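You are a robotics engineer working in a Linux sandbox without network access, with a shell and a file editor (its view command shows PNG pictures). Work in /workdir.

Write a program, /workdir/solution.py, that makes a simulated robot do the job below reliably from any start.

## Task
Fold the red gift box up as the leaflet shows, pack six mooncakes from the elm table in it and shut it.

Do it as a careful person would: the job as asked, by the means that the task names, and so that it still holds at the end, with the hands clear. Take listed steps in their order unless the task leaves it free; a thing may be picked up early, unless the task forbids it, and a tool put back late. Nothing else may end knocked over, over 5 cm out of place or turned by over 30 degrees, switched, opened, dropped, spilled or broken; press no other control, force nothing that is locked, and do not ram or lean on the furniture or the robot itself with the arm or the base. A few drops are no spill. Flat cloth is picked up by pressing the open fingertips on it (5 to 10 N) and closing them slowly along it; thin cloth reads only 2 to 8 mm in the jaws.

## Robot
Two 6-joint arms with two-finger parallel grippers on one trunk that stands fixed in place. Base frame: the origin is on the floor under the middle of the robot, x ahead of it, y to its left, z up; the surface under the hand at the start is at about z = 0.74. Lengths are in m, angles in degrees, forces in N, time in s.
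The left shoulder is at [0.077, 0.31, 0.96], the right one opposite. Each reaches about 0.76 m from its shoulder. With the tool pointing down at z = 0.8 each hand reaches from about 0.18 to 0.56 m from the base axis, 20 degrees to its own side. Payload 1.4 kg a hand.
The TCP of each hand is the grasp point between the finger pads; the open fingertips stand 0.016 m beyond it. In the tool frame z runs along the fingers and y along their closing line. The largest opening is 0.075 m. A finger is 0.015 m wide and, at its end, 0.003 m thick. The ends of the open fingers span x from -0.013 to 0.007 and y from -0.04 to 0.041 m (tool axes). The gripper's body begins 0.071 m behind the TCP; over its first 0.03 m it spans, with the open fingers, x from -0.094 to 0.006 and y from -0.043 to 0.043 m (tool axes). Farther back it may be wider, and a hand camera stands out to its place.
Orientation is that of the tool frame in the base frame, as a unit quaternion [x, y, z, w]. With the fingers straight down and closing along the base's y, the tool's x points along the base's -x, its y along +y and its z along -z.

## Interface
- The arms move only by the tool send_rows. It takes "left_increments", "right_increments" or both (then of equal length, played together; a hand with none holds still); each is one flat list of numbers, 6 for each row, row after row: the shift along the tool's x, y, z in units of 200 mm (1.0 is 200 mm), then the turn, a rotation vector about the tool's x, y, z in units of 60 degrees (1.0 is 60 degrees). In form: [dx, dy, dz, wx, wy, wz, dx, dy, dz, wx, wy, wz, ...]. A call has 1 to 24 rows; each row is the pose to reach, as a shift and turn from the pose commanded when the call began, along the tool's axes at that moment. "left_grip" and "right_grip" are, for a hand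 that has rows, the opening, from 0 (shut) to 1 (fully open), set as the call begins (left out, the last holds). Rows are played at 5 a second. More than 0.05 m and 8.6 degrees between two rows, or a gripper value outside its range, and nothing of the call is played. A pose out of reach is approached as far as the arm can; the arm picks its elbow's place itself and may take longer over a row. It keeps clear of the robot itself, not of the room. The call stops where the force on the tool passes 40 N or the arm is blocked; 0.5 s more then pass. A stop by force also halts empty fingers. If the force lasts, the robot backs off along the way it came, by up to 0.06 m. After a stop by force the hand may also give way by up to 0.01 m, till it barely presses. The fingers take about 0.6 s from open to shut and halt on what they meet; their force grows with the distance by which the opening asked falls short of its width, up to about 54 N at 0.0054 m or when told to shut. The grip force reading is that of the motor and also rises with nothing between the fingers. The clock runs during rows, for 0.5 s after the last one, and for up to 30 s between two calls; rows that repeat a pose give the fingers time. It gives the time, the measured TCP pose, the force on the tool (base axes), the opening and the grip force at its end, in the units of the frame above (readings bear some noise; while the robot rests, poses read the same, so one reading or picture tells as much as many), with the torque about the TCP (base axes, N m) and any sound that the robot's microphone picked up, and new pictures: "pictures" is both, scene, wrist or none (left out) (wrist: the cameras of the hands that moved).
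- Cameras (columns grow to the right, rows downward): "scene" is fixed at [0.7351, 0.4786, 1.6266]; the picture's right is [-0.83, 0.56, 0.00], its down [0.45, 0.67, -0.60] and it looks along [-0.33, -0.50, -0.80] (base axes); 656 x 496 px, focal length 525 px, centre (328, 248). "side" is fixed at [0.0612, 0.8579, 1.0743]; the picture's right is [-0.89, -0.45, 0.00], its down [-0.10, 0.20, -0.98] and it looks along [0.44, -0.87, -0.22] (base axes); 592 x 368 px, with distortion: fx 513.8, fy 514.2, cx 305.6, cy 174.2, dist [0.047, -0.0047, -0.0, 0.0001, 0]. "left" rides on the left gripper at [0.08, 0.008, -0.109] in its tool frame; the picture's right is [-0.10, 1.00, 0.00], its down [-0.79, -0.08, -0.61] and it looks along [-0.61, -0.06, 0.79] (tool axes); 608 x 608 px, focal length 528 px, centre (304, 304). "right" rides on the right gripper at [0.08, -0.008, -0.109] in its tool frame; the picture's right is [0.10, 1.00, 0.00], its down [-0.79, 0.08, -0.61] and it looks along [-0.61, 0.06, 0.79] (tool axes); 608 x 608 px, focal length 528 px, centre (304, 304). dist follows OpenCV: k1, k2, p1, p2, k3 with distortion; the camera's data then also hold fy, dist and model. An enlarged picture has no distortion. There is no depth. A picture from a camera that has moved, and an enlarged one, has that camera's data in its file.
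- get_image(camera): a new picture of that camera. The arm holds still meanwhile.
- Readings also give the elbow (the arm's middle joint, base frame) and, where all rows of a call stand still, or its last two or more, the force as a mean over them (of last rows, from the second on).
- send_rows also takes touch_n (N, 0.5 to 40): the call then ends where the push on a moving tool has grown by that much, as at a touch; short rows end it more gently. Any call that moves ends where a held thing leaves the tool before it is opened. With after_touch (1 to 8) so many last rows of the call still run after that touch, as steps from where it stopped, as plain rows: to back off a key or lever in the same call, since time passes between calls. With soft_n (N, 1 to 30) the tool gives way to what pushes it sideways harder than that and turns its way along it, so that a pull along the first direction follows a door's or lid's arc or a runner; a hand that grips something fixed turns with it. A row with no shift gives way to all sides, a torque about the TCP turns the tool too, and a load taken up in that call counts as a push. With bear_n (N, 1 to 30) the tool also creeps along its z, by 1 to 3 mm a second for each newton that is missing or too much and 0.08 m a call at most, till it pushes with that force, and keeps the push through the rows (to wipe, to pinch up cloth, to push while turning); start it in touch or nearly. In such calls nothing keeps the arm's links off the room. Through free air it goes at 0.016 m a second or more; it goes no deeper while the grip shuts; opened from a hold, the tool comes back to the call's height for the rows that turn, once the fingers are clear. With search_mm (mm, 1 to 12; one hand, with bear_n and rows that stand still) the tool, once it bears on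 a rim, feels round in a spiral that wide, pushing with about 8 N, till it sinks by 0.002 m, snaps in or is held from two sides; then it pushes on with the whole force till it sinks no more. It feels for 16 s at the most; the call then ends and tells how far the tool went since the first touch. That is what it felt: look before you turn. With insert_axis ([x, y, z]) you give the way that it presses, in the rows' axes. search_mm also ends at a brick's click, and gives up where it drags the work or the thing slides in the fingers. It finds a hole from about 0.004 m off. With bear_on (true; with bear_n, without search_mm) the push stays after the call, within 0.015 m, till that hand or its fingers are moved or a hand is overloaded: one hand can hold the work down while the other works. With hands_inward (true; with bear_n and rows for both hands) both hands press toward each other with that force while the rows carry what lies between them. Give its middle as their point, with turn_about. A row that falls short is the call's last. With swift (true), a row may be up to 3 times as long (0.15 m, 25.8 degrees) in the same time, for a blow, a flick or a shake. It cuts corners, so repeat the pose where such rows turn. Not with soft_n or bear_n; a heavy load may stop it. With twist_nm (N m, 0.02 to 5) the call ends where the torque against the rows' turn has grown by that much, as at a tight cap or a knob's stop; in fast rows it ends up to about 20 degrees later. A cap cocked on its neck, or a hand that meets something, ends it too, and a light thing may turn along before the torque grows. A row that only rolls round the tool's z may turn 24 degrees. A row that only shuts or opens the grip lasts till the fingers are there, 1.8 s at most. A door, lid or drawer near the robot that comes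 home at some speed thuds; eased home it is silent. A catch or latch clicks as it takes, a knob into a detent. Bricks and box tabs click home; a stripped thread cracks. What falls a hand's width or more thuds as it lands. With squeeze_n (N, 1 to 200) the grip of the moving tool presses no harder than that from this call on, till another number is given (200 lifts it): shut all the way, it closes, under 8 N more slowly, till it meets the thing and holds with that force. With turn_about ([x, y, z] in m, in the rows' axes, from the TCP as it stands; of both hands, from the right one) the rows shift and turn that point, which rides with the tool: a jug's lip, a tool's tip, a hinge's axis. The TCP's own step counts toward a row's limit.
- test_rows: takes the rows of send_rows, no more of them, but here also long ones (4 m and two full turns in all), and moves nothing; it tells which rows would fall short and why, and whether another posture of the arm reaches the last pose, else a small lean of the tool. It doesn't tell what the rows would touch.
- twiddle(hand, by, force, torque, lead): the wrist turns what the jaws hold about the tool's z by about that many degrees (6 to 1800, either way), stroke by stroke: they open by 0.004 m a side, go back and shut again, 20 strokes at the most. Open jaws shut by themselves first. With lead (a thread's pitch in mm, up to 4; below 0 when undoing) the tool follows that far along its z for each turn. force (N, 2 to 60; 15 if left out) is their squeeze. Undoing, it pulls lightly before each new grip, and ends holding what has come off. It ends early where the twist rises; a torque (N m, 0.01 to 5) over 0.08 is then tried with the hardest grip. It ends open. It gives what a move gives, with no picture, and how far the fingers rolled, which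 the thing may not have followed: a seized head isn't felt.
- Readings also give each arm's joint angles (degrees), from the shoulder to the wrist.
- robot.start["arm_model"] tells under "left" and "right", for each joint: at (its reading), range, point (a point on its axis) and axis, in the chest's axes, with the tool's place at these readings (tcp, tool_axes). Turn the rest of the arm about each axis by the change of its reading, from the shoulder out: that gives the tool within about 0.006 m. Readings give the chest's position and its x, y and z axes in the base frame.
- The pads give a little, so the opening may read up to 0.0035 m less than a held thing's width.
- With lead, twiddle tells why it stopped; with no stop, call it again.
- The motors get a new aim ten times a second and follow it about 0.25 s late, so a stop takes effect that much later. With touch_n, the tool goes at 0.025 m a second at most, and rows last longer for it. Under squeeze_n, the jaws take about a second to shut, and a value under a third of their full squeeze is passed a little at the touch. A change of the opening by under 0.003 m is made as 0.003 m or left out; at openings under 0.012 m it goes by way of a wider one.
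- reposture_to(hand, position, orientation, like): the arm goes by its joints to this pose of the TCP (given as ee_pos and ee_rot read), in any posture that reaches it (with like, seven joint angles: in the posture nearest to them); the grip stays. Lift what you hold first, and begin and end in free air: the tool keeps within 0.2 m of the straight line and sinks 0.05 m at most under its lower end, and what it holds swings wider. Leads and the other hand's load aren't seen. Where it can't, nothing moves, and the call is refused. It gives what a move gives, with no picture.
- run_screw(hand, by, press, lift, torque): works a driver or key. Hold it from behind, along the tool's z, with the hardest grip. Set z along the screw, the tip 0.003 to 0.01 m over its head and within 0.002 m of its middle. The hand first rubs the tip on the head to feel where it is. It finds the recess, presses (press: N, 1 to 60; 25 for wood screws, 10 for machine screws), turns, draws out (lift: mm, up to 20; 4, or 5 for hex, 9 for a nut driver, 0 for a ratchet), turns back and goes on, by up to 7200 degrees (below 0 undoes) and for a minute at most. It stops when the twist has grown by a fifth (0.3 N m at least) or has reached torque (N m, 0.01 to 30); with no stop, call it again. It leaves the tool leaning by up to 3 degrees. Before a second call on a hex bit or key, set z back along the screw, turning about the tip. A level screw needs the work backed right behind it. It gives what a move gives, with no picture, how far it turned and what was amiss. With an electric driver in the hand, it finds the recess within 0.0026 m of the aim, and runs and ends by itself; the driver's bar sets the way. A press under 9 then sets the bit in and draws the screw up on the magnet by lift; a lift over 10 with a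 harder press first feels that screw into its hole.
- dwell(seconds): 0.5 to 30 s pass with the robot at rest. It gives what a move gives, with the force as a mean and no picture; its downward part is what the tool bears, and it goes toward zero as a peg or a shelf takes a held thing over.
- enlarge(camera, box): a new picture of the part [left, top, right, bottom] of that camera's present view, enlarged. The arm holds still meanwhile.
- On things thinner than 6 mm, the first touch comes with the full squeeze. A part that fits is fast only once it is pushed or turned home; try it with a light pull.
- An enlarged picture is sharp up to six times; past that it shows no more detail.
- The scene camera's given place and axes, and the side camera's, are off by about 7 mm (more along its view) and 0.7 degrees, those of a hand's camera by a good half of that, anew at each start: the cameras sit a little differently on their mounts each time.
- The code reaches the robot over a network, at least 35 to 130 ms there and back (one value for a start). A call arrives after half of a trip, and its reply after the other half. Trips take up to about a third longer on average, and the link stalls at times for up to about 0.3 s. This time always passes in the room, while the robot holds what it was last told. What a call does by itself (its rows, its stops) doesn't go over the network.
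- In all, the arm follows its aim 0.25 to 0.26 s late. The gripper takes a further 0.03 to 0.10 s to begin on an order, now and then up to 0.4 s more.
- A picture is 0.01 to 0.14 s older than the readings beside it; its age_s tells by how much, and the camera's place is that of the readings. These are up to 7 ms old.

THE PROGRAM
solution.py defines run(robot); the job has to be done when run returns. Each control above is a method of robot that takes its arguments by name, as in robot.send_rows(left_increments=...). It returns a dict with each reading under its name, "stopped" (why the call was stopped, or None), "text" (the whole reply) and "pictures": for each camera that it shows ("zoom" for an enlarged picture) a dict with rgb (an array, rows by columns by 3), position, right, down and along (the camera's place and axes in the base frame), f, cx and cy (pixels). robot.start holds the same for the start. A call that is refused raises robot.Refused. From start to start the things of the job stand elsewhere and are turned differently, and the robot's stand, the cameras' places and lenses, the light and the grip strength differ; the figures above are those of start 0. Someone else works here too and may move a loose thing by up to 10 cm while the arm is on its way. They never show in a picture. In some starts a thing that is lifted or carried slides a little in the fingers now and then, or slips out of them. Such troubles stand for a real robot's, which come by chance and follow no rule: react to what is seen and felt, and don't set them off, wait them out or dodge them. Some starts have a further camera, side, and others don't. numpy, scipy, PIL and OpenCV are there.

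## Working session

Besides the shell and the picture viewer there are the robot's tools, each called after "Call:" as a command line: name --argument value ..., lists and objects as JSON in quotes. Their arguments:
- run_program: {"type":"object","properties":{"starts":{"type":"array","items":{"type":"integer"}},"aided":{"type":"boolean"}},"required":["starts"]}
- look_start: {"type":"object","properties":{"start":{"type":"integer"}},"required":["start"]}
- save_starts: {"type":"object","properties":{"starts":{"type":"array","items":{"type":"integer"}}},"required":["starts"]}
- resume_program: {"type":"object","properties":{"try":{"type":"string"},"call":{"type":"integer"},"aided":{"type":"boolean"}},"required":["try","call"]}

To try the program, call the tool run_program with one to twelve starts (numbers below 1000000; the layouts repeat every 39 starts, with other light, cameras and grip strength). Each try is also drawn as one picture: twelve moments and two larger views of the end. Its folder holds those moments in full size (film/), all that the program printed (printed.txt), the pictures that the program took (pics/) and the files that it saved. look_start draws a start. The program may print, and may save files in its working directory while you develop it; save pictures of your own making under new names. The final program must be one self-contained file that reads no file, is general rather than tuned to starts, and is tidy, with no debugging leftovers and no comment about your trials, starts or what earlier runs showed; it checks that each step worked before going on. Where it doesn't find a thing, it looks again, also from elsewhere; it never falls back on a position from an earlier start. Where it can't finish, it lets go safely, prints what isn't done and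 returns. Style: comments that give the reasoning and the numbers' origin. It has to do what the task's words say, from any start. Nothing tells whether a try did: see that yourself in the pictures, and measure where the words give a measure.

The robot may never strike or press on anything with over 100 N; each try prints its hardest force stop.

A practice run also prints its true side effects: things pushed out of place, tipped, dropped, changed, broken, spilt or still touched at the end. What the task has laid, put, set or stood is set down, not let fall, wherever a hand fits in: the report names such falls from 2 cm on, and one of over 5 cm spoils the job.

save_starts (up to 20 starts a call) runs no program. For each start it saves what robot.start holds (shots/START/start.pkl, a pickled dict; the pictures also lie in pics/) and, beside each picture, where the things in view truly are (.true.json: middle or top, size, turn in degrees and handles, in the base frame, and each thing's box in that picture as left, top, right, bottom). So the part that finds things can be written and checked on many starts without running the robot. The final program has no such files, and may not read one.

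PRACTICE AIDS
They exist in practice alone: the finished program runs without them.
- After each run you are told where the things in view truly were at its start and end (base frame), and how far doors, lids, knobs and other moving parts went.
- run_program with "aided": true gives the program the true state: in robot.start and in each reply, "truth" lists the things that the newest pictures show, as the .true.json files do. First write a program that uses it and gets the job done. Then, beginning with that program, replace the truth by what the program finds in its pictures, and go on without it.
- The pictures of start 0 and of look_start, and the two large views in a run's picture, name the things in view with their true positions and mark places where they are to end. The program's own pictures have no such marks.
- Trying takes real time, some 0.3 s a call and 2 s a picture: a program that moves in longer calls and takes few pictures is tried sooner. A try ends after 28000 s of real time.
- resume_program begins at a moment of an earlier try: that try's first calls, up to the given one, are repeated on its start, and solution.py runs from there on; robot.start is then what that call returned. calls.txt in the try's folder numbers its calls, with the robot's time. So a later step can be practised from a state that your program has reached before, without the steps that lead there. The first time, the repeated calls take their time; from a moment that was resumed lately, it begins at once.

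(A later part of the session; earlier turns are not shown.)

```bash
cd /workdir; cat dev/rig0.py dev/rig1.py dev/rig2.py
```

```text
import pickle,re
class H:
    pass
class Rig:
    def __init__(self,robot,saved=None):
        self.robot=robot; self.log=[]; self.n=0
        s=robot.start
        self.h={}
        if saved:
            saved=pickle.loads(saved); self.__dict__.update({k:v for k,v in saved.items() if k!='h'})
            b=Belief(); b.__dict__=self.b; self.b=b
            for k,d in list(self.cams.items()): v=View.__new__(View); v.__dict__=d; self.cams[k]=v
        else:
            self.model=s['arm_model']; self.chest=pose(np.array(s['chest axes']).T,s['chest position'])
        for side in SIDES:
            h=H(); h.side=side; h.chain=Chain(self.model[side],self.chest); self.h[side]=h
        self.take(s)
        for side in SIDES:
            self.h[side].cmd=saved['h'][side] if saved else self.h[side].read.copy()
        self.out=open('out.txt','w')
    def say(self,*a):
        print(self.n,*[np.round(x,4).tolist() if isinstance(x,(np.ndarray,float,np.floating)) else x for x in a],file=self.out,flush=True)
    def checkpoint(self,name):
        d={k:v for k,v in self.__dict__.items() if k not in('robot','log','h','out','last')}
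        d['h']={s:self.h[s].cmd for s in SIDES}
        d['b']=d['b'].__dict__; d['cams']={k:v.__dict__ for k,v in d['cams'].items()}; pickle.dump(d,open('cp_%s.pkl'%name,'wb')); self.say('checkpoint',name,'call',self.n)
    def take(self,r):
        self.last=r
        for side,h in self.h.items():
            if side+'_ee_pos' in r:
                h.read=pose(Rotation.from_quat(r[side+'_ee_rot']).as_matrix(),r[side+'_ee_pos'])
                h.q=np.array(r[side+'_joint angles'])[h.chain.used]
                h.force=np.array(r.get(side+'_mean force',r[side+'_ft_force'])); h.width=r[side+'_width']; h.torque=np.array(r[side+'_wrist_torque'])
    def call(self,name,**kw):
        r=getattr(self.robot,name)(**kw); self.n+=1
        self.take(r)
        if r.get('stopped'): self.say('STOPPED',r['stopped'])
        for k in r:
            if 'sound' in k or 'heard' in k: self.say(k,r[k])
        self.log.append(dict(B=getattr(self,'B',None),rest=dict(getattr(self,'rest',{})),now=dict(getattr(self,'now',{})),n=self.n,name=name,kw=kw,r={k:v for k,v in r.items() if k!='pictures'},cmd={s:h.cmd.copy() for s,h in self.h.items()},read={s:h.read.copy() for s,h in self.h.items()},q={s:h.q.copy() for s,h in self.h.items()}))
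        return r
    def dump(self):
        pickle.dump(self.log,open('log.pkl','wb'))
    def line(self,A,B,step=0.03,deg=7.0):
        d,a=gap(A,B); n=max(1,int(np.ceil(max(d/step,a/deg))))
        return [blend(A,B,(k+1)/n) for k in range(n)]
    def play(self,paths,grips=None,pictures='none',**kw):
        n=max(len(p) for p in paths.values())
        paths={s:list(p)+[p[-1]]*(n-len(p)) for s,p in paths.items()}
        for k in range(0,n,24):
            args=dict(kw); 
            for s,p in paths.items():
                h=self.h[s]; back=inverse(h.cmd); rows=[]
                for T in p[k:k+24]:
                    D=back@T; rows+=list(D[:3,3]/0.2)+list(rotvec(D[:3,:3])/np.radians(60))
                args[s+'_increments']=[float(v) for v in rows]
                h.cmd=p[k:k+24][-1].copy()
                if grips and s in grips and k==0: args[s+'_grip']=grips[s]
            if k+24>=n and pictures!='none': args['pictures']=pictures
            r=self.call('send_rows',**args)
            for key in [key for key in r if 'out of reach' in key]:
                m=re.search(r'take that pose.*short by ([0-9.]+) m and ([0-9.]+) deg',r[key])
                if m and float(m[1])<0.005 and float(m[2])<5: self.say('benign',r.pop(key))
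            if r['stopped'] or any('out of reach' in k for k in r):
                for s in paths: self.h[s].cmd=self.h[s].read.copy()
                break
        return r
    def go(self,side,*targets,step=0.03,deg=7.0,grip=None,hold=0,**kw):
        path=[];A=self.h[side].cmd
        for T in targets:
            m=self.h[side].chain.margin(T)
            if m<0: self.say('UNREACHABLE',side,T[:3,3],m)
            path+=self.line(A,T,step,deg);A=T
        return self.play({side:path+[A]*hold},None if grip is None else {side:grip},**kw)
    def radial(self,side,p,tilt=0,roll=0,lean=0):
        c=self.h[side].chain
        u=np.array(p,float)-c.point[0];u[2]=0;u=unit(u)
        R=turn(u,lean)@aim(u*np.sin(np.radians(tilt))-Z*np.cos(np.radians(tilt)),-u)@turn(Z,roll)
        return pose(R,p)
def truth_box(r):
    for t in r['truth']:
        if t['name']=='red gift box': return pose(turn(Z,t['yaw']),[t['centre'][0],t['centre'][1],0.74])
def angles(r):
    return {t['name'][13:]:t['now'] for t in r.get('truth',[]) if 'now' in t}

KJ=np.array([80,80,80,10,10,10.])
TIP=pose(None,[0,0,0.016])
def P(R,x,y,z): return pose(R,np.array([x,y,z])/1000)
def dirn(az,tilt):
    a,t=np.radians([az,tilt]); return np.array([np.cos(a)*np.sin(t),np.sin(a)*np.sin(t),-np.cos(t)])
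def hor(az): return dirn(az,90)
class Short(Exception): pass
class Rig2(Rig):
    def view(self,cam,r=None):
        r=r or self.last; v=View(r['pictures'][cam]); v.hand=None
        if cam in SIDES:
            h=self.h[cam]; v.hand=h; v.q=h.chain.joints(h.read); v.mount=inverse(h.read)@v.T; v.width=h.width
        return v
    def fresh(self,side):
        i=self.b.part[side,'play']; self.b.x[i]=0; self.b.forget(i,self.b.spread[i])
    def calibrate(self):
        b=self.b=Belief(); B=truth_box(self.robot.start)
        b['box']=[*B[:3,3],0,0,np.arctan2(B[1,0],B[0,0])]; b.forget(b.part['box'],[.001,.001,.0005,.001,.001,.005])
        self.B=B
        for side,sg in (('left',1),('right',-1)):
            self.go(side,self.radial(side,[0.25,0.4*sg,0.95]))
        for side,sg in (('left',1),('right',-1)):
            for (y,z,tilt,roll) in ((40-sg*110,200,15,0),(40-sg*60,170,25,50*sg),(40-sg*110,130,15,-40*sg)):
                p=apply(B,[0,y/1000,z/1000]); p[0]=min(p[0],0.42)
                self.go(side,self.radial(side,p,tilt,roll),grip=1,hold=1,pictures='wrist')
                self.fresh(side); v=self.view(side)
                self.say(side,b.see_fingertips(v),see_flat(b,v),np.degrees(b[side,'zero']).round(1),(b[side,'mount']*1000).round(1))
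            self.fresh(side)
            self.go(side,self.radial(side,[0.25,0.4*sg,0.95]))
        self.B=b.box()
    def corr(self,side,T,sign):
        h=self.h[side]; q=h.chain.joints(T)
        if q is None: raise RuntimeError('unreachable %s %s'%(side,T[:3,3]))
        return h.chain.forward(q+sign*self.b.joint_errors(h,q))
    def w(self,side,T,F=(0,0,0),off=(0,0,0)):
        c=self.h[side].chain; W=self.corr(side,self.B@T@inverse(TIP),-1); q=c.joints(W); p,a=c.lines(q)
        return c.forward(q+np.degrees(np.cross(a,apply(W,TIP[:3,3]+off)-p)@(self.B[:3,:3]@np.array(F,float))/KJ))
    def at(self,side): return inverse(self.B)@self.corr(side,self.h[side].read,1)@TIP
    def check(self,r):
        bad=[v for k,v in r.items() if 'out of reach' in k]
        if bad: self.say('SHORT',bad); self.call('get_image',camera='scene'); raise Short()
    def mv(self,side,*Ts,quiet=False,**kw):
        r=self.go(side,*[self.w(side,T) for T in Ts],**kw); self.check(r)
        if not quiet: self.rep(side,r,Ts[-1])
        return r
    def push(self,side,T,F,step=0.008,hold=1,off=(0,0,0),**kw):
        r=self.go(side,self.w(side,T,F,off),step=step,hold=hold,**kw); self.check(r); self.rep(side,r,T); return r
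    def rep(self,side,r,T):
        a=self.at(side); tb=truth_box(r) if 'truth' in r else None
        self.say(side[0],(T[:3,3]*1000).round().astype(int),'err',((a-T)[:3,3]*1000).round(1),'F',(self.B[:3,:3].T@self.h[side].force).round(1),'M',(self.B[:3,:3].T@self.h[side].torque).round(2),'rot',np.degrees(rotvec(a[:3,:3]@T[:3,:3].T)).round(1),'w',round(self.h[side].width*1000,1),r.get(side+'_grasp_force'),{k:round(v) for k,v in angles(r).items() if abs(v)>0.5} or '',*(['box',((inverse(self.B)@tb)[:2,3]*1000).round().astype(int),round(angle_about(self.B[:3,0],tb[:3,0],Z)),[t['tilt'] for t in r['truth'] if t['name']=='red gift box'][0]] if tb is not None else []))
    def zoom(self,p,half=0.12,cam='scene'):
        v=View(self.robot.start['pictures'][cam]) if cam in self.robot.start.get('pictures',{}) and not hasattr(self,'cams') else self.cams[cam]
        w=apply(self.B,np.array(p)/1000); c=v.project(w); s=half*v.f/np.linalg.norm(w-v.T[:3,3])
        return self.call('enlarge',camera=cam,box=[float(x) for x in (c[0]-s*1.3,c[1]-s,c[0]+s*1.3,c[1]+s)])
    def keepcams(self):
        self.cams={k:{a:b for a,b in v.items() if a!='rgb'} for k,v in self.robot.start['pictures'].items()}
        self.cams={k:View(v) for k,v in self.cams.items()}
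def start(robot):
    g=Rig2(robot,SAVED)
    if SAVED is None: g.keepcams(); g.calibrate(); g.checkpoint('cal')
    return g
def run(robot):
    g=start(robot)
    try: work(g)
    except Short: pass
    finally: g.dump()
def both(g,paths,tag='',**kw):
    """paths: side -> list of (T,F,off) in box frame"""
    P_={}
    for s,p in paths.items():
        A=g.h[s].cmd; out=[]
        for T,F,off in p:
            W=g.w(s,T,F,off); out+=g.line(A,W,kw.get('step',0.02),6); A=W
        P_[s]=out
    kw.pop('step',None)
    hold=kw.pop('hold',0); n=max(len(p) for p in P_.values())
    for s,p in P_.items():
        if len(p)<n:
            q=[g.h[s].cmd]+p; P_[s]=[blend(q[min(int(u),len(p)-1)],q[min(int(u),len(p)-1)+1],u-min(int(u),len(p)-1)) for u in np.linspace(0,len(p),n+1)[1:]]
        P_[s]=P_[s]+P_[s][-1:]*hold
    r=g.play(P_,**kw); g.check(r)
    o=[tag]
    for s,p in paths.items():
        a=g.at(s); T=p[-1][0]
        o+=[s[0],'err',((a-T)[:3,3]*1000).round().astype(int),'F',est_force(g,s).round().astype(int)]
    tb=truth_box(r) if 'truth' in r else None
    if tb is not None: o+=['box',((inverse(g.B)@tb)[:2,3]*1000).round().astype(int),round(angle_about(g.B[:3,0],tb[:3,0],Z))]+[(round(t['centre'][2]*1000-741),t['tilt']) for t in r['truth'] if t['name']=='red gift box']
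    g.say(*o,short(angles(r)))
    return r
def short(a): return ' '.join('%s=%d'%(''.join(w[0] for w in k.split()) if ' ' in k else k,round(v)) for k,v in sorted(a.items()) if abs(v)>0.5)
def est_force(g,s):
    h=g.h[s]; c=h.chain; q=c.joints(h.read); p,a=c.lines(q); J=np.cross(a,apply(h.read,TIP[:3,3])-p)
    w=1/np.array([.5,.5,.5,.1,.1,.1]); tau=KJ*np.radians(c.joints(h.cmd)-q)
    return g.B[:3,:3].T@np.linalg.lstsq(J*w[:,None],tau*w,rcond=None)[0]


class Short(Exception):
    pass


class Key:
    """A pose of the fingertips in the box frame, and what holds there."""

    def __init__(self, T, width=0.0, force=(0, 0, 0), at=(0, 0, 0), folds=None, touch=(), floor=np.eye(4)):
        self.T, self.width, self.folds, self.touch, self.floor = T, width, folds or {}, touch, floor
        self.force, self.at = np.array(force, float), np.array(at, float)

    def but(self, shift=(0, 0, 0), back=0.0, **changes):
        other = copy.copy(self)
        other.T = pose(None, shift) @ self.T @ pose(None, -back * Z)
        other.__dict__.update(changes)
        return other


def heading(azimuth, tilt=90):
    a, t = np.radians([azimuth, tilt])
    return np.array([np.cos(a) * np.sin(t), np.sin(a) * np.sin(t), -np.cos(t)])


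def on_panel(name, along, out, up=0.0):
    """A point of the flat blank by its place along a crease, out from it and over the card's middle."""
    _, point, axis, _ = PANELS[name]
    return point + along * axis + out * np.cross(Z, axis) + up * Z


def grasp(name, along, out, slant, flip):
    """The fingers on a flat panel's faces, pointing at its crease and slanted along it."""
    axis = PANELS[name][2]
    z = turn(Z, slant) @ np.cross(axis, Z)
    return pose(np.column_stack([np.cross(flip * Z, z), flip * Z, z]), on_panel(name, along, out))


class Cell(Rig):
    def view(self,cam,r=None):
        r=r or self.last; v=View(r['pictures'][cam]); v.hand=None
        if cam in SIDES:
            h=self.h[cam]; v.hand=h; v.q=h.chain.joints(h.read); v.mount=inverse(h.read)@v.T; v.width=h.width
        return v

    def take(self,r):
        Rig.take(self,r)
        if not hasattr(self,'now'): self.now={}
        self.now.update(true_folds(r))

    def truly(self, side, T, sign=1):
        """From the tool pose that is read to the true one, or back."""
        h = self.h[side]
        q = h.chain.joints(T)
        return None if q is None else h.chain.forward(q + sign * self.b.joint_errors(h, q))

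    def at(self, side):
        return inverse(self.B) @ self.truly(side, self.h[side].read) @ TIP

    def angles_for(self, side, key, exact=True):
        """True and commanded joint angles for a key: the soft joints give its force by their lag."""
        h = self.h[side]
        W = self.B @ key.T
        q = h.chain.joints(W @ inverse(TIP))
        if q is None:
            return None, None
        command = q - self.b.joint_errors(h, q) if exact else q
        if np.any(key.force):
            p, a = h.chain.lines(q)
            torques = np.cross(a, apply(W, key.at) - p) @ self.B[:3, :3] @ key.force
            command = command + np.degrees(torques / STIFFNESS)
        return q, command

    def balls(self, side, q, width):
        chain = self.h[side].chain
        return np.vstack([hand_balls(chain.forward(q) @ TIP, width), arm_balls(chain, q)])

    def body(self, side):
        h = self.h[side]
        return np.vstack([coarse(self.balls(side, h.chain.joints(T), h.width)) for T in (h.read, h.cmd)])

    def placed(self, folds):
        key = tuple(round({**self.rest, **folds}.get(name, 0)) for name in CREASES)
        if key not in self.cache:
            self.cache[key] = np.array(list(fold(dict(zip(CREASES, key))).values()))
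        return self.cache[key]

    def room(self, side, keys, enough=-9.0, explain=False):
        """The smallest margin along these keys, 1 where all is ample, and the balls that they sweep."""
        chain, worst, swept, why = self.h[side].chain, 9.0, [], None
        for key in keys:
            q, command = self.angles_for(side, key, False)
            if q is None:
                return (-9.0, 'reach') if explain else (-9.0, None)
            both = np.array([q, command])
            spare = np.minimum(both - chain.range[:, 0], chain.range[:, 1] - both).min(0)
            margins = {'joints': ((spare - [3, 3, 12, 3, 8, 3]) / [12, 12, 25, 12, 12, 12]).min()}
            margins['lag'] = (20.5 - abs(command - q).max()) / 4
            if min(margins.values()) > enough:
                balls = self.balls(side, q, key.width)
                aimed = self.balls(side, command, key.width) if np.any(key.force) else balls
                swept += [coarse(balls), coarse(aimed)]
                local = np.column_stack([apply(inverse(self.B), balls[:, :3]), balls[:, 3]])[:-8]
                # The fingers' ends are meant to touch; farther back an error of angle counts for more.
                back = np.linalg.norm(local[:, :3] - key.T[:3, 3], axis=1) - key.width / 2
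                need = np.interp(back, [0.01, 0.1], [0.002, 0.012])
                rest = np.ones(len(local), bool)
                rest[:12] = rest[36:48] = False
                margins['trunk'] = (from_trunk(aimed[:-8]) - 0.006) / 0.02
                margins['table'] = ((local[:, 2] - local[:, 3]) / need)[rest].min()
                if len(self.things):
                    margins['things'] = between(balls[:-6], self.things) / 0.02
                spaces = from_panels(key.floor @ self.placed(key.folds), local) / need
                for name, d in zip(NAMES, spaces):
                    margins[name] = d[2 * len(FINGER):].min() if name in key.touch else d[rest].min() if key.touch else d.min()
            if min(margins.values()) < worst:
                worst = min(margins.values()); why = min(margins, key=margins.get), keys.index(key)
            if worst < enough:
                break
        if explain: return round(worst,2), why
        return worst, np.vstack(swept) if swept else None

    def rank(self, make, grid, sides=SIDES, top=12, must=True):
        """The roomiest ways to do a step, of all that the grid of its parameters spans."""
        found, enough = [], -1.5
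        for side, *values in itertools.product(sides, *grid):
            keys = make(*values)
            worst, swept = self.room(side, keys, enough)
            if worst > enough:
                found.append((min(worst, 1) + 0.1 * min(worst, 2), side, values, keys, swept))
                if len(found) > top:
                    found = sorted(found, key=lambda f: -f[0])[:top]
                    enough = max(enough, min(found[-1][0] / 1.1, 0.99))
        if not found and must: self.say('NOTHING'); raise Short()
        return sorted(found, key=lambda f: -f[0])

    def check(self,r):
        bad=[v for k,v in r.items() if 'out of reach' in k]
        if bad: self.say('SHORT',bad); self.call('get_image',camera='scene'); raise Short()

    def joint_path(self, side, ends, step=0.03, turn_step=7.0, joint_step=20, start=None):
        """Rows through commanded joint angles."""
        h = self.h[side]
        path, q = [], h.chain.joints(h.cmd) if start is None else start
        for end in ends:
            probe = [h.chain.forward(q + (end - q) * u) for u in np.linspace(0, 1, 7)]
            d, a = np.max([gap(A, B) for A, B in zip(probe, probe[1:])], 0) * 6
            count = max(1, int(np.ceil(max(d / step, a / turn_step, abs(end - q).max() / joint_step))))
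            path += [h.chain.forward(q + (end - q) * (k + 1) / count) for k in range(count)]
            q = end
        return path

    def do(self, side, *keys, step=0.02, turn_step=6.0, joint_step=20, grip=None, hold=0, tag=None, **options):
        ends = [self.angles_for(side, key)[1] for key in keys]
        if any(e is None for e in ends): self.say('UNREACHABLE',tag); raise Short()
        for _ in range(4):
            path = self.joint_path(side, ends, step, turn_step, joint_step)
            r = self.play({side: path + path[-1:] * int(hold)}, None if grip is None else {side: min(grip / JAWS, 1)}, **options)
            if len(ends) > 1 or 'left the tool' not in (r['stopped'] or ''): break
        self.check(r)
        if tag is not None: self.report(side, keys[-1], tag)
        return r

    def report(self, side, key, tag):
        r=self.last; tb=truth_box(r) if 'truth' in r else None
        o=[tag,side[0],'err',((self.at(side)-key.T)[:3,3]*1000).round().astype(int),'F',est_force(self,side).round().astype(int),'w',round(self.h[side].width*1000),round(r.get(side+'_grasp_force',0))]
        if tb is not None: o+=['box',((inverse(self.B)@tb)[:2,3]*1000).round().astype(int),round(angle_about(self.B[:3,0],tb[:3,0],Z))]+[(round(t['centre'][2]*1000-741),t['tilt']) for t in r['truth'] if t['name']=='red gift box']
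        self.say(*o,short(angles(r)))

    def travel(self, side, key, grip=None, **options):
        """To a key through free air: straight by the joints where that is clear, else over the top."""
        h = self.h[side]
        here, other = self.at(side), self.body(SIDES[side == "left"])
        width = max(h.width, key.width)
        best = None
        for height, aside in itertools.product((0, 0.08, 0.13, 0.19, 0.25), (0, 0.12)):
            stops = [Key(T, width).but((0, 0, max(height - T[2, 3], 0))) for T in (here, key.T)]
            if aside:
                middle = (self.B @ stops[0].T)[:3, 3] / 2 + (self.B @ stops[1].T)[:3, 3] / 2
                stops.insert(1, Key(inverse(self.B) @ self.radial(side, [min(middle[0], 0.4), 0.3 * np.sign(h.chain.point[0, 1]), max(middle[2], 0.88)]), width))
            ends = [self.angles_for(side, k)[1] for k in stops + [key]]
            stops, ends = [k for k, e in zip(stops, ends) if e is not None], [e for e in ends if e is not None]
            path = self.joint_path(side, ends, 0.02, 12)
            probes = [Key(inverse(self.B) @ self.truly(side, T) @ TIP, width) for T in path[1:-2]] or [key]
            worst, swept = self.room(side, probes)
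            score = min(worst, between(swept, other) / 0.06, 0.8) - height - aside if swept is not None else -9
            if best is None or score > best[0]:
                best = score, stops, height, aside
            if score > 0.79 - height - aside:
                break
        if best[0] < 0: self.say('TIGHT TRAVEL',side,best[0],best[2:])
        return self.do(side, *best[1], key, step=0.04, turn_step=7.5, grip=key.width if grip is None else grip, **options)

    def park(self, side):
        sign = np.sign(self.h[side].chain.point[0, 1])
        self.travel(side, Key(inverse(self.B) @ self.radial(side, [0.3, 0.36 * sign, 0.93]), self.h[side].width))

    def sync(self, *cams):
        for cam in cams or ('scene',):
            r = self.call('get_image', camera=cam)
            if truth_box(r) is not None: self.B = truth_box(r)
        self.rest.update(self.now); self.say('sync',self.B[:2,3],round(np.degrees(np.arctan2(self.B[1,0],self.B[0,0]))),' '.join('%s=%d'%(ABBR[k],round(v)) for k,v in self.rest.items() if abs(v)>0.5))

    def zoom(self,p=(0,0,0),half=0.16,cam='scene'):
        v=self.cams[cam]; w=apply(self.B,np.array(p)/1000); c=v.project(w); s=half*v.f/np.linalg.norm(w-v.T[:3,3])
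        return self.call('enlarge',camera=cam,box=[float(x) for x in (max(c[0]-s*1.3,0),max(c[1]-s,0),min(c[0]+s*1.3,2*v.centre[0]),min(c[1]+s,2*v.centre[1]))])

    calibrate=Rig2.calibrate; fresh=Rig2.fresh; keepcams=Rig2.keepcams

TRUE={'front wall':'front','wall top':'rim','inner wall':'inner','back wall':'back','lid':'lid','lid flap':'flap'}
for n_,s_ in (('right',1),('left',-1)): TRUE.update({n_+' side':('side',s_),n_+' front ear':('front ear',s_),n_+' back ear':('back ear',s_),n_+' lid wing':('wing',s_)})
ABBR={v:(''.join(w[0] for w in k.split()) if ' ' in k else k) for k,v in TRUE.items()}
def true_folds(r): return {TRUE[k]:v for k,v in angles(r).items()}
def run(robot):
    g=Cell(robot,SAVED); g.cache={}
    if SAVED is None: g.keepcams(); g.calibrate()
    if not hasattr(g,'rest'): g.rest={}
    if not hasattr(g,'things'): g.things=np.zeros((0,4))
    if SAVED is None:
        g.things=np.array([[*t['centre'],0.027] for t in robot.start['truth'] if t['name']=='mooncake']); g.checkpoint('cal')
    import time; t0=time.time()
    try: work(g)
    except Short: pass
    finally: g.say('real',round(time.time()-t0),'cpu',round(time.process_time())); g.cache={}; g.checkpoint('end'); g.dump()
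```

```bash
cd /workdir; cat dev/sk.py
```

```text
LENGTH = {"side": 0.041, "inner": 0.0401, "flap": 0.0325, "wing": 0.033}
FLAT = np.eye(4)


def kind(name):
    return name if isinstance(name, str) else name[0]


def tipped(s, tilt, pivot):
    """The floor's motion that raises side s, about a line on the table under the other side."""
    return about([-s * pivot, 0, 0], turn(-s * Y, tilt))


class Bite:
    """A way for the jaws to take a panel: where along its crease, how slanted, and which way round."""

    def __init__(self, name, along, slant, flip):
        self.name, self.along, self.slant, self.flip = name, along, slant, flip
        self.axis, self.length = PANELS[name][2], LENGTH.get(kind(name))
        self.touch = tuple(lineage(name)[:2]) + ("floor",)[:len(lineage(name)) == 1]

    def motion(self, folds, floor):
        return floor @ fold(folds)[self.name]

    def held(self, folds, out, floor=FLAT, width=0.004, force=0 * Z):
        T = self.motion(folds, floor) @ grasp(self.name, self.along, out, self.slant, self.flip)
        return Key(T, width, force, folds=folds, touch=self.touch, floor=floor)

    def under(self, folds, slope, width, depth, floor=FLAT, force=0 * Z, slant=1, skew=0):
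        """The outer finger against the free edge, the fingers' plane at a slope to the table."""
        edge = apply(self.motion(folds, floor), on_panel(self.name, self.along, self.length, -CARD / 2))
        R = turn(self.axis, slope) @ turn(np.cross(Z, self.axis), skew * np.sign(self.slant))
        axes = R @ grasp(self.name, 0, 0, slant * self.slant, self.flip)[:3, :3]
        # A slanted finger stands on a corner of its end.
        depth = depth - 0.004 * abs(np.sin(np.radians(slant * self.slant)))
        tip = edge - depth * R @ np.cross(Z, self.axis)
        return Key(pose(axes, tip + R @ Z * width / 2), width, force, -self.flip * Y * width / 2, folds, self.touch, floor)

    def lift(self, shape, lean, push, load=(0, 0)):
        """Land beside the free edge, lift it, and let it slide in between the fingers."""
        def edge(share):
            return apply(self.motion(*shape(share)), on_panel(self.name, self.along, self.length))

        clear = 0.024 / edge(0.2)[2] * 0.2
        keys = []
        for share, width, depth, slant, skew in ((0, 70, 0, 0, -6), (0.8 * clear, 60, 0, 0, -6), (clear, 60, 0, 1, -6),
                                                 (clear + 0.06, 45, 0, 1, 5), (0.6, 30, 0, 1, 2), (1, 19, 0, 1, 0), (1, 19, 24, 1, 0)):
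            folds, floor = shape(share)
            rise = (edge(share + 0.01) - edge(share))
            force = push * unit(np.cross(self.axis, rise)) + np.interp(share, [0, 0.4, 1], [0, *load]) * unit(rise)
            keys.append(self.under(folds, 83 - (lean - 7) * share ** 2, width * MM, depth * MM, floor, force, slant, skew))
        beside = keys[0].but(0.012 * np.cross(Z, self.axis), force=-6 * Z)
        return [beside.but(0.045 * Z, force=0 * Z), beside, keys[0].but(force=keys[0].force - 4 * Z)] + keys[1:]


def near_shape(tilt):
    return lambda share: ({}, tipped(1, share * tilt, 0.1375))


def far_shape(tilt):
    return lambda share: ({NEAR: OVER - tilt * (1 - share)}, tipped(-1, share * tilt, 0.0964))


def front_shape(share):
    soft = min(share / 0.45, 1)
    return {"front": 58 * share, "rim": 9 * soft, "inner": 7 * soft}, FLAT


def lid_shape(share):
    return {"back": 26 * share, "lid": 17 * share, "flap": 3 * share}, FLAT


def from_above(name, depth, lean, flip):
    """A bite on an ear or a wing from the end of its crease that is uppermost once it stands."""
    axis = PANELS[name][2]
    sign, top = (name[1] * axis[0], 0.0176) if "ear" in name[0] else (axis[1], 0.054)
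    return Bite(name, sign * (top - depth), -sign * (90 - lean), flip)


def pressing(g, side, point, tilt, swing, roll, force, states=(({}, FLAT),)):
    """A shut hand bearing on the flat card or the table, leaning back toward its own shoulder."""
    out = point - apply(inverse(g.B), g.h[side].chain.point[0])
    azimuth = np.degrees(np.arctan2(out[1], out[0])) + swing
    R = aim(heading(azimuth, tilt), -heading(azimuth + roll))
    T = pose(R, point + 0.004 * Z * np.hypot(*R[2, :2]))
    return [Key(T, 0, force, folds=folds, touch=("floor", ("side", 1), ("side", -1)), floor=floor) for folds, floor in states]


def land(g, side, key, tag=None):
    free = key.but(force=0 * Z)
    g.do(side, free.but((0, 0, 0.005)), free.but((0, 0, -0.008)), key, step=0.012, joint_step=3, tag=tag)


SLANTS = [0, -20, 20, -35, 35, -50, 50]
ALONGS = [-0.045, 0, 0.045]
NEAR, FAR = ("side", 1), ("side", -1)
OVER = 147


def other(side):
    return SIDES[side == "left"]


def pair(first, second):
    """The roomiest two of two rankings that leave room between the arms as well."""
    best = None
    for a, b in itertools.product(first, second):
        if a[1] != b[1] and (best is None or min(a[0], b[0]) > best[0]):
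            score = min(a[0], b[0], between(a[4], b[4]) / 0.1)
            if best is None or score > best[0]:
                best = score, a, b
    return best or (-9, None, None)


def take_edge(g, side, keys):
    g.travel(side, keys[0])
    land(g, side, keys[1], 'landed')
    g.do(side, keys[2], step=0.008, joint_step=3, tag='touch')
    for key in keys[3:]:
        g.do(side, key, grip=key.width, step=0.012, turn_step=4, joint_step=5, tag='lift')
    g.do(side, key.but(force=key.force / 2), grip=0, squeeze_n=200, hold=3, tag='pinch')


def let_go(g, side, key, width=0.03):
    g.do(side, key, grip=width, hold=2)
    g.do(side, key.but(back=0.05), step=0.03)


def arc(bite, start, end, out, folds={}, force=-4 * Z):
    count = int(np.ceil(abs(end - start) / 20))
    return [bite.held({**folds, bite.name: a}, out, force=force) for a in np.linspace(start, end, count + 1)[1:]]


def wait(g, seconds, side=None, key=None):
    g.call('dwell', seconds=seconds)


def straddle(bite, folds, width, pinned, force):
    """Both fingertips level with the card, the inner one bearing on the parent panel near the crease."""
    key = bite.held({**folds, bite.name: 90}, 0.0)
    stand = 0.005 * abs(np.sin(np.radians(bite.slant))) + CARD / 2
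    out = np.cross(Z, bite.axis)
    return key.but(out * (width / 2 - pinned) + stand * Z, width=width, force=force, at=bite.flip * Y * width / 2,
                   folds=folds)


def near_side(g):
    def near(tl, *how):
        b = Bite(NEAR, *how)
        k = b.lift(near_shape(tl[0]), tl[1], 4)
        return [b.held({NEAR: OVER}, 0.022, force=-4 * Z), k[2], k[-2], k[4], b.held({NEAR: 20, FAR: 48}, 0.022, tipped(1, 48, 0.0964))]

    def helper(y, *v):
        return (pressing(g, second, np.array([-0.145, y, 0]), *v, 2 * X - 9 * Z, [({}, FLAT), ({}, tipped(1, 30, 0.1375))]))

    def presser(y, *v):
        return pressing(g, second, np.array([-0.102, y, CARD]), *v, -16 * Z, [({FAR: 48}, tipped(1, 48, 0.0964))])

    best = None
    for side in SIDES:
        second = other(side)
        lifts = g.rank(near, [[(30, 30), (38, 22)], [0, -0.03, 0.03], [-30, 30], [1, -1]], [side], must=False)
        if not lifts or lifts[0][0] < 0.2: continue
        stops = g.rank(helper, [[0, -0.03, 0.03], [5, 20, 35], [-60, -35, 0, 35, 60], [0, -90, 90]], [second], top=50, must=False)
        presses = g.rank(presser, [[0.02, 0.05], [5, 20, 35], [-60, -35, 0, 35, 60], [0, -90, 90]], [second], top=50, must=False)
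        for lift in lifts[:4]:
            a, b = pair([lift], [s for s in stops if abs(s[2][0] - (-lift[2][1])) < 0.031]), pair([lift], presses)
            if best is None or min(a[0], b[0]) > best[0]:
                best = min(a[0], b[0]), lift, a[2], b[2]
    score, lift, stop, press = best
    g.say(score, lift[:3], stop[:3], press[:3])
    side, second, stop, press = lift[1], stop[1], stop[3][0], press[3][0]
    (tilt, lean), bite = lift[2][0], Bite(NEAR, *lift[2][1:])
    g.travel(second, stop.but(0.05 * Z, force=0 * Z, touch=()))
    land(g, second, stop, 'stop')
    take_edge(g, side, bite.lift(near_shape(tilt), lean, 4))
    free = press.but(force=0 * Z)
    g.do(second, stop.but(force=0 * Z), stop.but(0.05 * Z, force=0 * Z), free.but(0.06 * Z), tag='hop')
    g.do(second, free.but(0.03 * Z), free, press, step=0.012, joint_step=3, tag='press')
    g.do(side, bite.held({NEAR: 20, FAR: 48}, 0.022, tipped(1, 48, 0.0964)), tag='raised')
    wait(g, 5)
    g.do(second, free, free.but(0.07 * Z), tag='off')
    g.park(second)
    g.do(side, bite.held({NEAR: 50}, 0.022, tipped(1, 20, 0.0964)), bite.held({NEAR: 80}, 0.022, tipped(1, 6, 0.0964)), tag='lowered')
    g.do(side, *arc(bite, 80, OVER, 0.022), step=0.008, tag='over', pictures='both')
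    wait(g, 10)
    key = bite.held({NEAR: 90}, 0.022)
    g.do(side, key, tag='back')
    let_go(g, side, key)
    g.park(side)


def far_side(g):
    def far(*how):
        b = Bite(FAR, *how)
        return [straddle(b, {}, 0.066, 0.012, -8 * Z), b.held({FAR: OVER}, 0.017, force=-4 * Z), b.held({FAR: 90}, 0.017), b.held({FAR: 90}, 0.06, width=0.03)]
    found = g.rank(far, [ALONGS, SLANTS, [1, -1]])
    g.say([(round(f[0], 2), f[1], f[2]) for f in found[:4]], g.room(found[0][1], found[0][3], explain=True))
    _, side, how, keys, _ = found[0]
    bite = Bite(FAR, *how)
    g.travel(side, keys[0].but(0.05 * Z, force=0 * Z))
    land(g, side, keys[0], 'pinned')
    g.do(side, straddle(bite, {}, 0.04, 0.008, -8 * Z), grip=0.04, hold=1, tag='half')
    g.do(side, straddle(bite, {}, 0.02, 0.006, -8 * Z), grip=0.02, hold=2, tag='up')
    g.do(side, straddle(bite, {}, 0.02, 0.006, -10 * Z).but(0.004 * X), hold=1, tag='reseat')
    g.do(side, straddle(bite, {}, 0.008, 0.003, -8 * Z), grip=0.008, hold=2, tag='up')
    key = bite.held({FAR: 90}, 0.016)
    g.do(side, key, tag='raised')
    g.do(side, key, grip=0, hold=2, tag='pinch')
    g.do(side, *arc(bite, 90, OVER, 0.017), tag='over', pictures='both')
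    wait(g, 10)
    key = bite.held({FAR: 88}, 0.019)
    g.do(side, key, tag='back')
    let_go(g, side, key)
    g.park(side)


def leaning(g, side, point, tilt, swing, roll):
    out = point - apply(inverse(g.B), g.h[side].chain.point[0])
    azimuth = np.degrees(np.arctan2(out[1], out[0])) + swing
    return aim(heading(azimuth, tilt), -heading(azimuth + roll))


def holds(g, side, points, force=16):
    """Ways to bear on the flat card with both open fingertips."""
    def make(point, tilt, swing, roll):
        R = leaning(g, side, np.array([*point, 0]), tilt, swing, roll)
        key = Key(pose(R, [*point, CARD + 0.004 * np.hypot(*R[2, :2])]), 0.06, -force * Z, touch=("floor", "lid", "back", "front", "rim", "inner", "flap"))
        return [key, key.but(0.05 * Z, force=0 * Z)]
    return g.rank(make, [points, [0, 15, 30], [-60, -30, 0, 30, 60], [0, 180]], [side], top=60)


def ear_keys(g, name, lean, flip, first, out=0.024):
    """Down over the standing ear, round its crease with it, part of the way back, and up."""
    bite = from_above(name, 0.018, lean, flip)
    skew = np.tan(np.radians(first - g.rest.get(name, 0)))

    def at(angle, width=0.004):
        return bite.held({("side", name[1]): 86, name: angle}, out, width=width)

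    start = at(first, 0.028 + 0.03 * abs(skew))
    start = start.but(-flip * start.T[:3, 1] * (out + 0.004) * skew, folds={})
    return [start.but(back=0.045), start, at(first), at(85), at(130), at(78), at(78, 0.022), at(78, 0.022).but(back=0.045)]


def ear_ways(g, side, name):
    found = g.rank(functools.partial(ear_keys, g, name), [[0, 12, 24, 36], [1, -1], [0, 18, 34]], [side], top=24, must=False)
    return sorted([(min(f[0], 1) - f[2][2] / 200 - f[2][0] / 400, *f[1:]) for f in found], key=lambda f: -f[0])


def ears(g, end):
    side = "left" if end == "front ear" else "right"
    second = other(side)
    ways = [ear_ways(g, side, (end, s)) for s in (1, -1)]
    options = holds(g, second, [(0, 0.15), (0, 0.19)] if end == "front ear" else [(0, -0.1), (0, -0.135)])
    best = max(options, key=lambda h: min(pair([h], w)[0] for w in ways))
    g.say(best[:3])
    hold = best[3]
    g.travel(second, hold[1])
    land(g, second, hold[0], 'hold')
    for s, way in zip((1, -1), ways):
        score, _, way = pair([best], way)
        keys = way[3]
        g.say(score, way[:3], g.room(side, keys, explain=True))
        g.travel(side, keys[0])
        g.do(side, keys[1], hold=1)
        g.do(side, keys[2], grip=0, step=0.006, hold=2, tag='pinch')
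        g.do(side, *keys[3:5], step=0.012, turn_step=8, tag='turned')
        wait(g, 8)
        g.do(side, keys[5], turn_step=8)
        g.do(side, keys[6], grip=keys[6].width, hold=2)
        g.do(side, keys[7], tag='off', pictures='wrist')
        g.rest[end, s] = 75
    return side, second, hold


def rehold(g, side, old, new):
    if old is not None:
        g.do(side, old[0].but(force=0 * Z), old[1])
    g.travel(side, new[1])
    land(g, side, new[0], 'hold')
    return new


def front_wall(g, hold):
    def make(lean, *how):
        b = Bite("inner", *how)
        k = b.lift(front_shape, lean, 4.5, (4, 2.5))
        return [k[2], k[-2], k[4]] + [b.held({"front": f, "rim": r, "inner": i}, out, force=-push * Z) for f, r, i, out, push in
                                      ((28, 10, 62, 0.024, 4), (3, 18, 112, 0.024, 6), (25, 3, 72, 0.024, 0), (25, 3, 72, 0.07, 0))]
    found = g.rank(make, [[12, 20], [0, -0.018, 0.018], [-30, 30], [1, -1]], ["left"])
    g.say([(round(f[0], 2), f[1], f[2]) for f in found[:4]], g.room(found[0][1], found[0][3], explain=True))
    _, side, how, keys, _ = found[0]
    second = other(side)
    bite = Bite("inner", *how[1:])
    early = (found[0][0], side, how, keys, g.room(side, keys[:3])[1])
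    score, _, near = pair([early], holds(g, second, [(0, 0.02), (0, 0.04)], 22))
    g.say(score, near[:3])
    hold = rehold(g, second, hold, near[3])
    take_edge(g, side, bite.lift(front_shape, how[0], 4.5, (4, 2.5)))
    g.do(side, keys[3], step=0.012, tag='low')
    g.do(second, hold[0].but(force=0 * Z), hold[1])
    g.park(second)
    g.do(side, keys[4], step=0.012, tag='over')
    wait(g, 9)
    g.do(side, keys[5], tag='eased')
    let_go(g, side, keys[5])


def over_the_roof(g, slant, flip):
    """The outer finger pushes the front wall upright; the inner one rides on the roof and presses it down."""
    R = Bite("front", 0, slant, flip).held({"front": 90}, 0).T[:3, :3]
    stand = 0.004 * abs(np.sin(np.radians(slant)))

    def key(outer, across, force, folds):
        outer, across = np.array([0, *outer]) * MM, np.array([0, *across]) * MM
        T = pose(turn(X, angle_about(Y, across, X)) @ R, outer + across / 2 + stand * Z)
        return Key(T, np.linalg.norm(across), (0, *force), folds=dict(zip(("front", "rim", "inner"), folds)),
                   touch=("inner", "rim", "front"))

    rest = [g.rest[name] for name in ("front", "rim", "inner")]
    return [key((-162, 65), (24, 33), (0, 0), rest), key((-162, 11), (24, 33), (0, 0), rest),
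            key((-140, 11), (24, 33), (0, 0), rest), key((-120, 19), (24, 33), (1, 0), (36, 4, 82)),
            key((-97, 23), (24, 33), (2, 0), (50, 4, 92)), key((-85, 25), (24, 33), (5, 0), (70, 4, 85)),
            key((-76, 26), (24, 33), (6, 0), (90, 4, 72)), key((-76, 25), (27, 20), (3, -3), (90, 10, 88)),
            key((-76, 23), (26, 8), (2, -4), (90, 30, 98)), key((-76, 20), (18, 0), (1, -4), (90, 58, 100)),
            key((-75.4, 17), (9.4, 0), (0, -4), (90, 90, 90))]


def roll(g, hold):
    found = g.rank(functools.partial(over_the_roof, g), [SLANTS[:5], [1, -1]], ["left"])
    g.say([(round(f[0], 2), f[1], f[2]) for f in found[:4]], g.room(found[0][1], found[0][3], explain=True))
    score, way, floor = pair(found, holds(g, "right", [(0, 0.03), (0, 0.05)], 22))
    g.say(score, way[:3], floor[:3])
    _, side, how, keys, _ = way
    g.travel(side, keys[0])
    rehold(g, "right", hold, floor[3])
    g.do(side, keys[1], tag='beside', pictures='wrist')
    for key in keys[2:-1]:
        g.do(side, key, grip=key.width, step=0.006, turn_step=3, tag='roof', pictures='wrist', hold=15 * (key is keys[6]))
    centre = keys[-1]
    g.do(side, centre, grip=0, squeeze_n=30, hold=4, tag='squeezed', pictures='wrist')
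    g.do(side, centre.but(force=-20 * Z), step=0.006, hold=4, tag='pushed', pictures='wrist')
    g.do(side, centre.but(force=0 * Z), step=0.006, tag='eased')
    g.do(side, centre.but(force=0 * Z), grip=0.05, hold=3, tag='open', squeeze_n=200)
    g.do(side, centre.but(back=0.07, force=0 * Z), tag='up', pictures='wrist')


def both(g, keys, step=0.02, hold=0, tag=None):
    """Both hands at once, key by key."""
    paths = {side: [] for side in keys}
    q = {side: g.h[side].chain.joints(g.h[side].cmd) for side in keys}
    for stage in zip(*keys.values()):
        ends = {side: g.angles_for(side, key)[1] for side, key in zip(keys, stage)}
        count = max(len(g.joint_path(side, [ends[side]], step, 6.0, 6, q[side])) for side in keys)
        for side in keys:
            paths[side] += [g.h[side].chain.forward(q[side] + (ends[side] - q[side]) * (k + 1) / count) for k in range(count)]
        q = ends
    g.check(g.play({side: path + path[-1:] * hold for side, path in paths.items()}))
    if tag:
        for side in keys: g.report(side, keys[side][-1], tag)


def drag(g, goal, press=7.0):
    """Slide the card over the table under the fingertips of both hands."""
    motion = inverse(g.B) @ goal

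    def moved(key, share, slide=0.0):
        D = blend(np.eye(4), motion, share)
        way = apply(motion, key.T[:3, 3]) - key.T[:3, 3]
        return Key(D @ key.T, key.width, key.force + slide * press * way / max(np.linalg.norm(way), 0.02), touch=key.touch, floor=D)

    def ways(side, points):
        def make(point, tilt, swing, roll):
            R = leaning(g, side, np.array([*point, 0]), tilt, swing, roll)
            key = Key(pose(R, [*point, CARD + 0.004 * np.hypot(*R[2, :2])]), 0.03, -press * Z, touch=("floor", "lid", "back", "front", "rim", "inner", "flap"))
            return [key, moved(key, 1, 0.5), key.but(0.05 * Z, force=0 * Z)]
        return g.rank(make, [points, [0, 15, 30], [-30, 0, 30], [0, 180]], [side], top=10)

    score, *found = pair(ways("left", [(0, -0.095), (0, -0.05)]), ways("right", [(0, 0.2), (0, 0.16)]))
    g.say(score, [f[:3] for f in found])
    for f in found:
        g.travel(f[1], f[3][2])
    keys = {f[1]: f[3][0] for f in found}
    both(g, {side: [k.but(0.005 * Z, force=0 * Z), k.but(-0.004 * Z, force=0 * Z), k] for side, k in keys.items()}, 0.012, tag='down')
    both(g, {side: [moved(k, u, 0.4) for u in (0.25, 0.5, 0.75, 1)] for side, k in keys.items()}, 0.015, 1, 'dragged')
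    both(g, {side: [moved(k, 1), moved(k, 1).but(0.05 * Z, force=0 * Z)] for side, k in keys.items()}, 0.012, tag='up')


def bearing(g, side, point, tilt, swing, force, folds, touch, back=0.01):
    """The sloping edge of the shut fingers laid across a standing edge."""
    R = leaning(g, side, point, tilt, swing, 0)
    at = np.array([-0.006 - 0.74 * back, 0, -back])
    return Key(pose(R, point - R @ at), 0, force, at, folds, touch)
```

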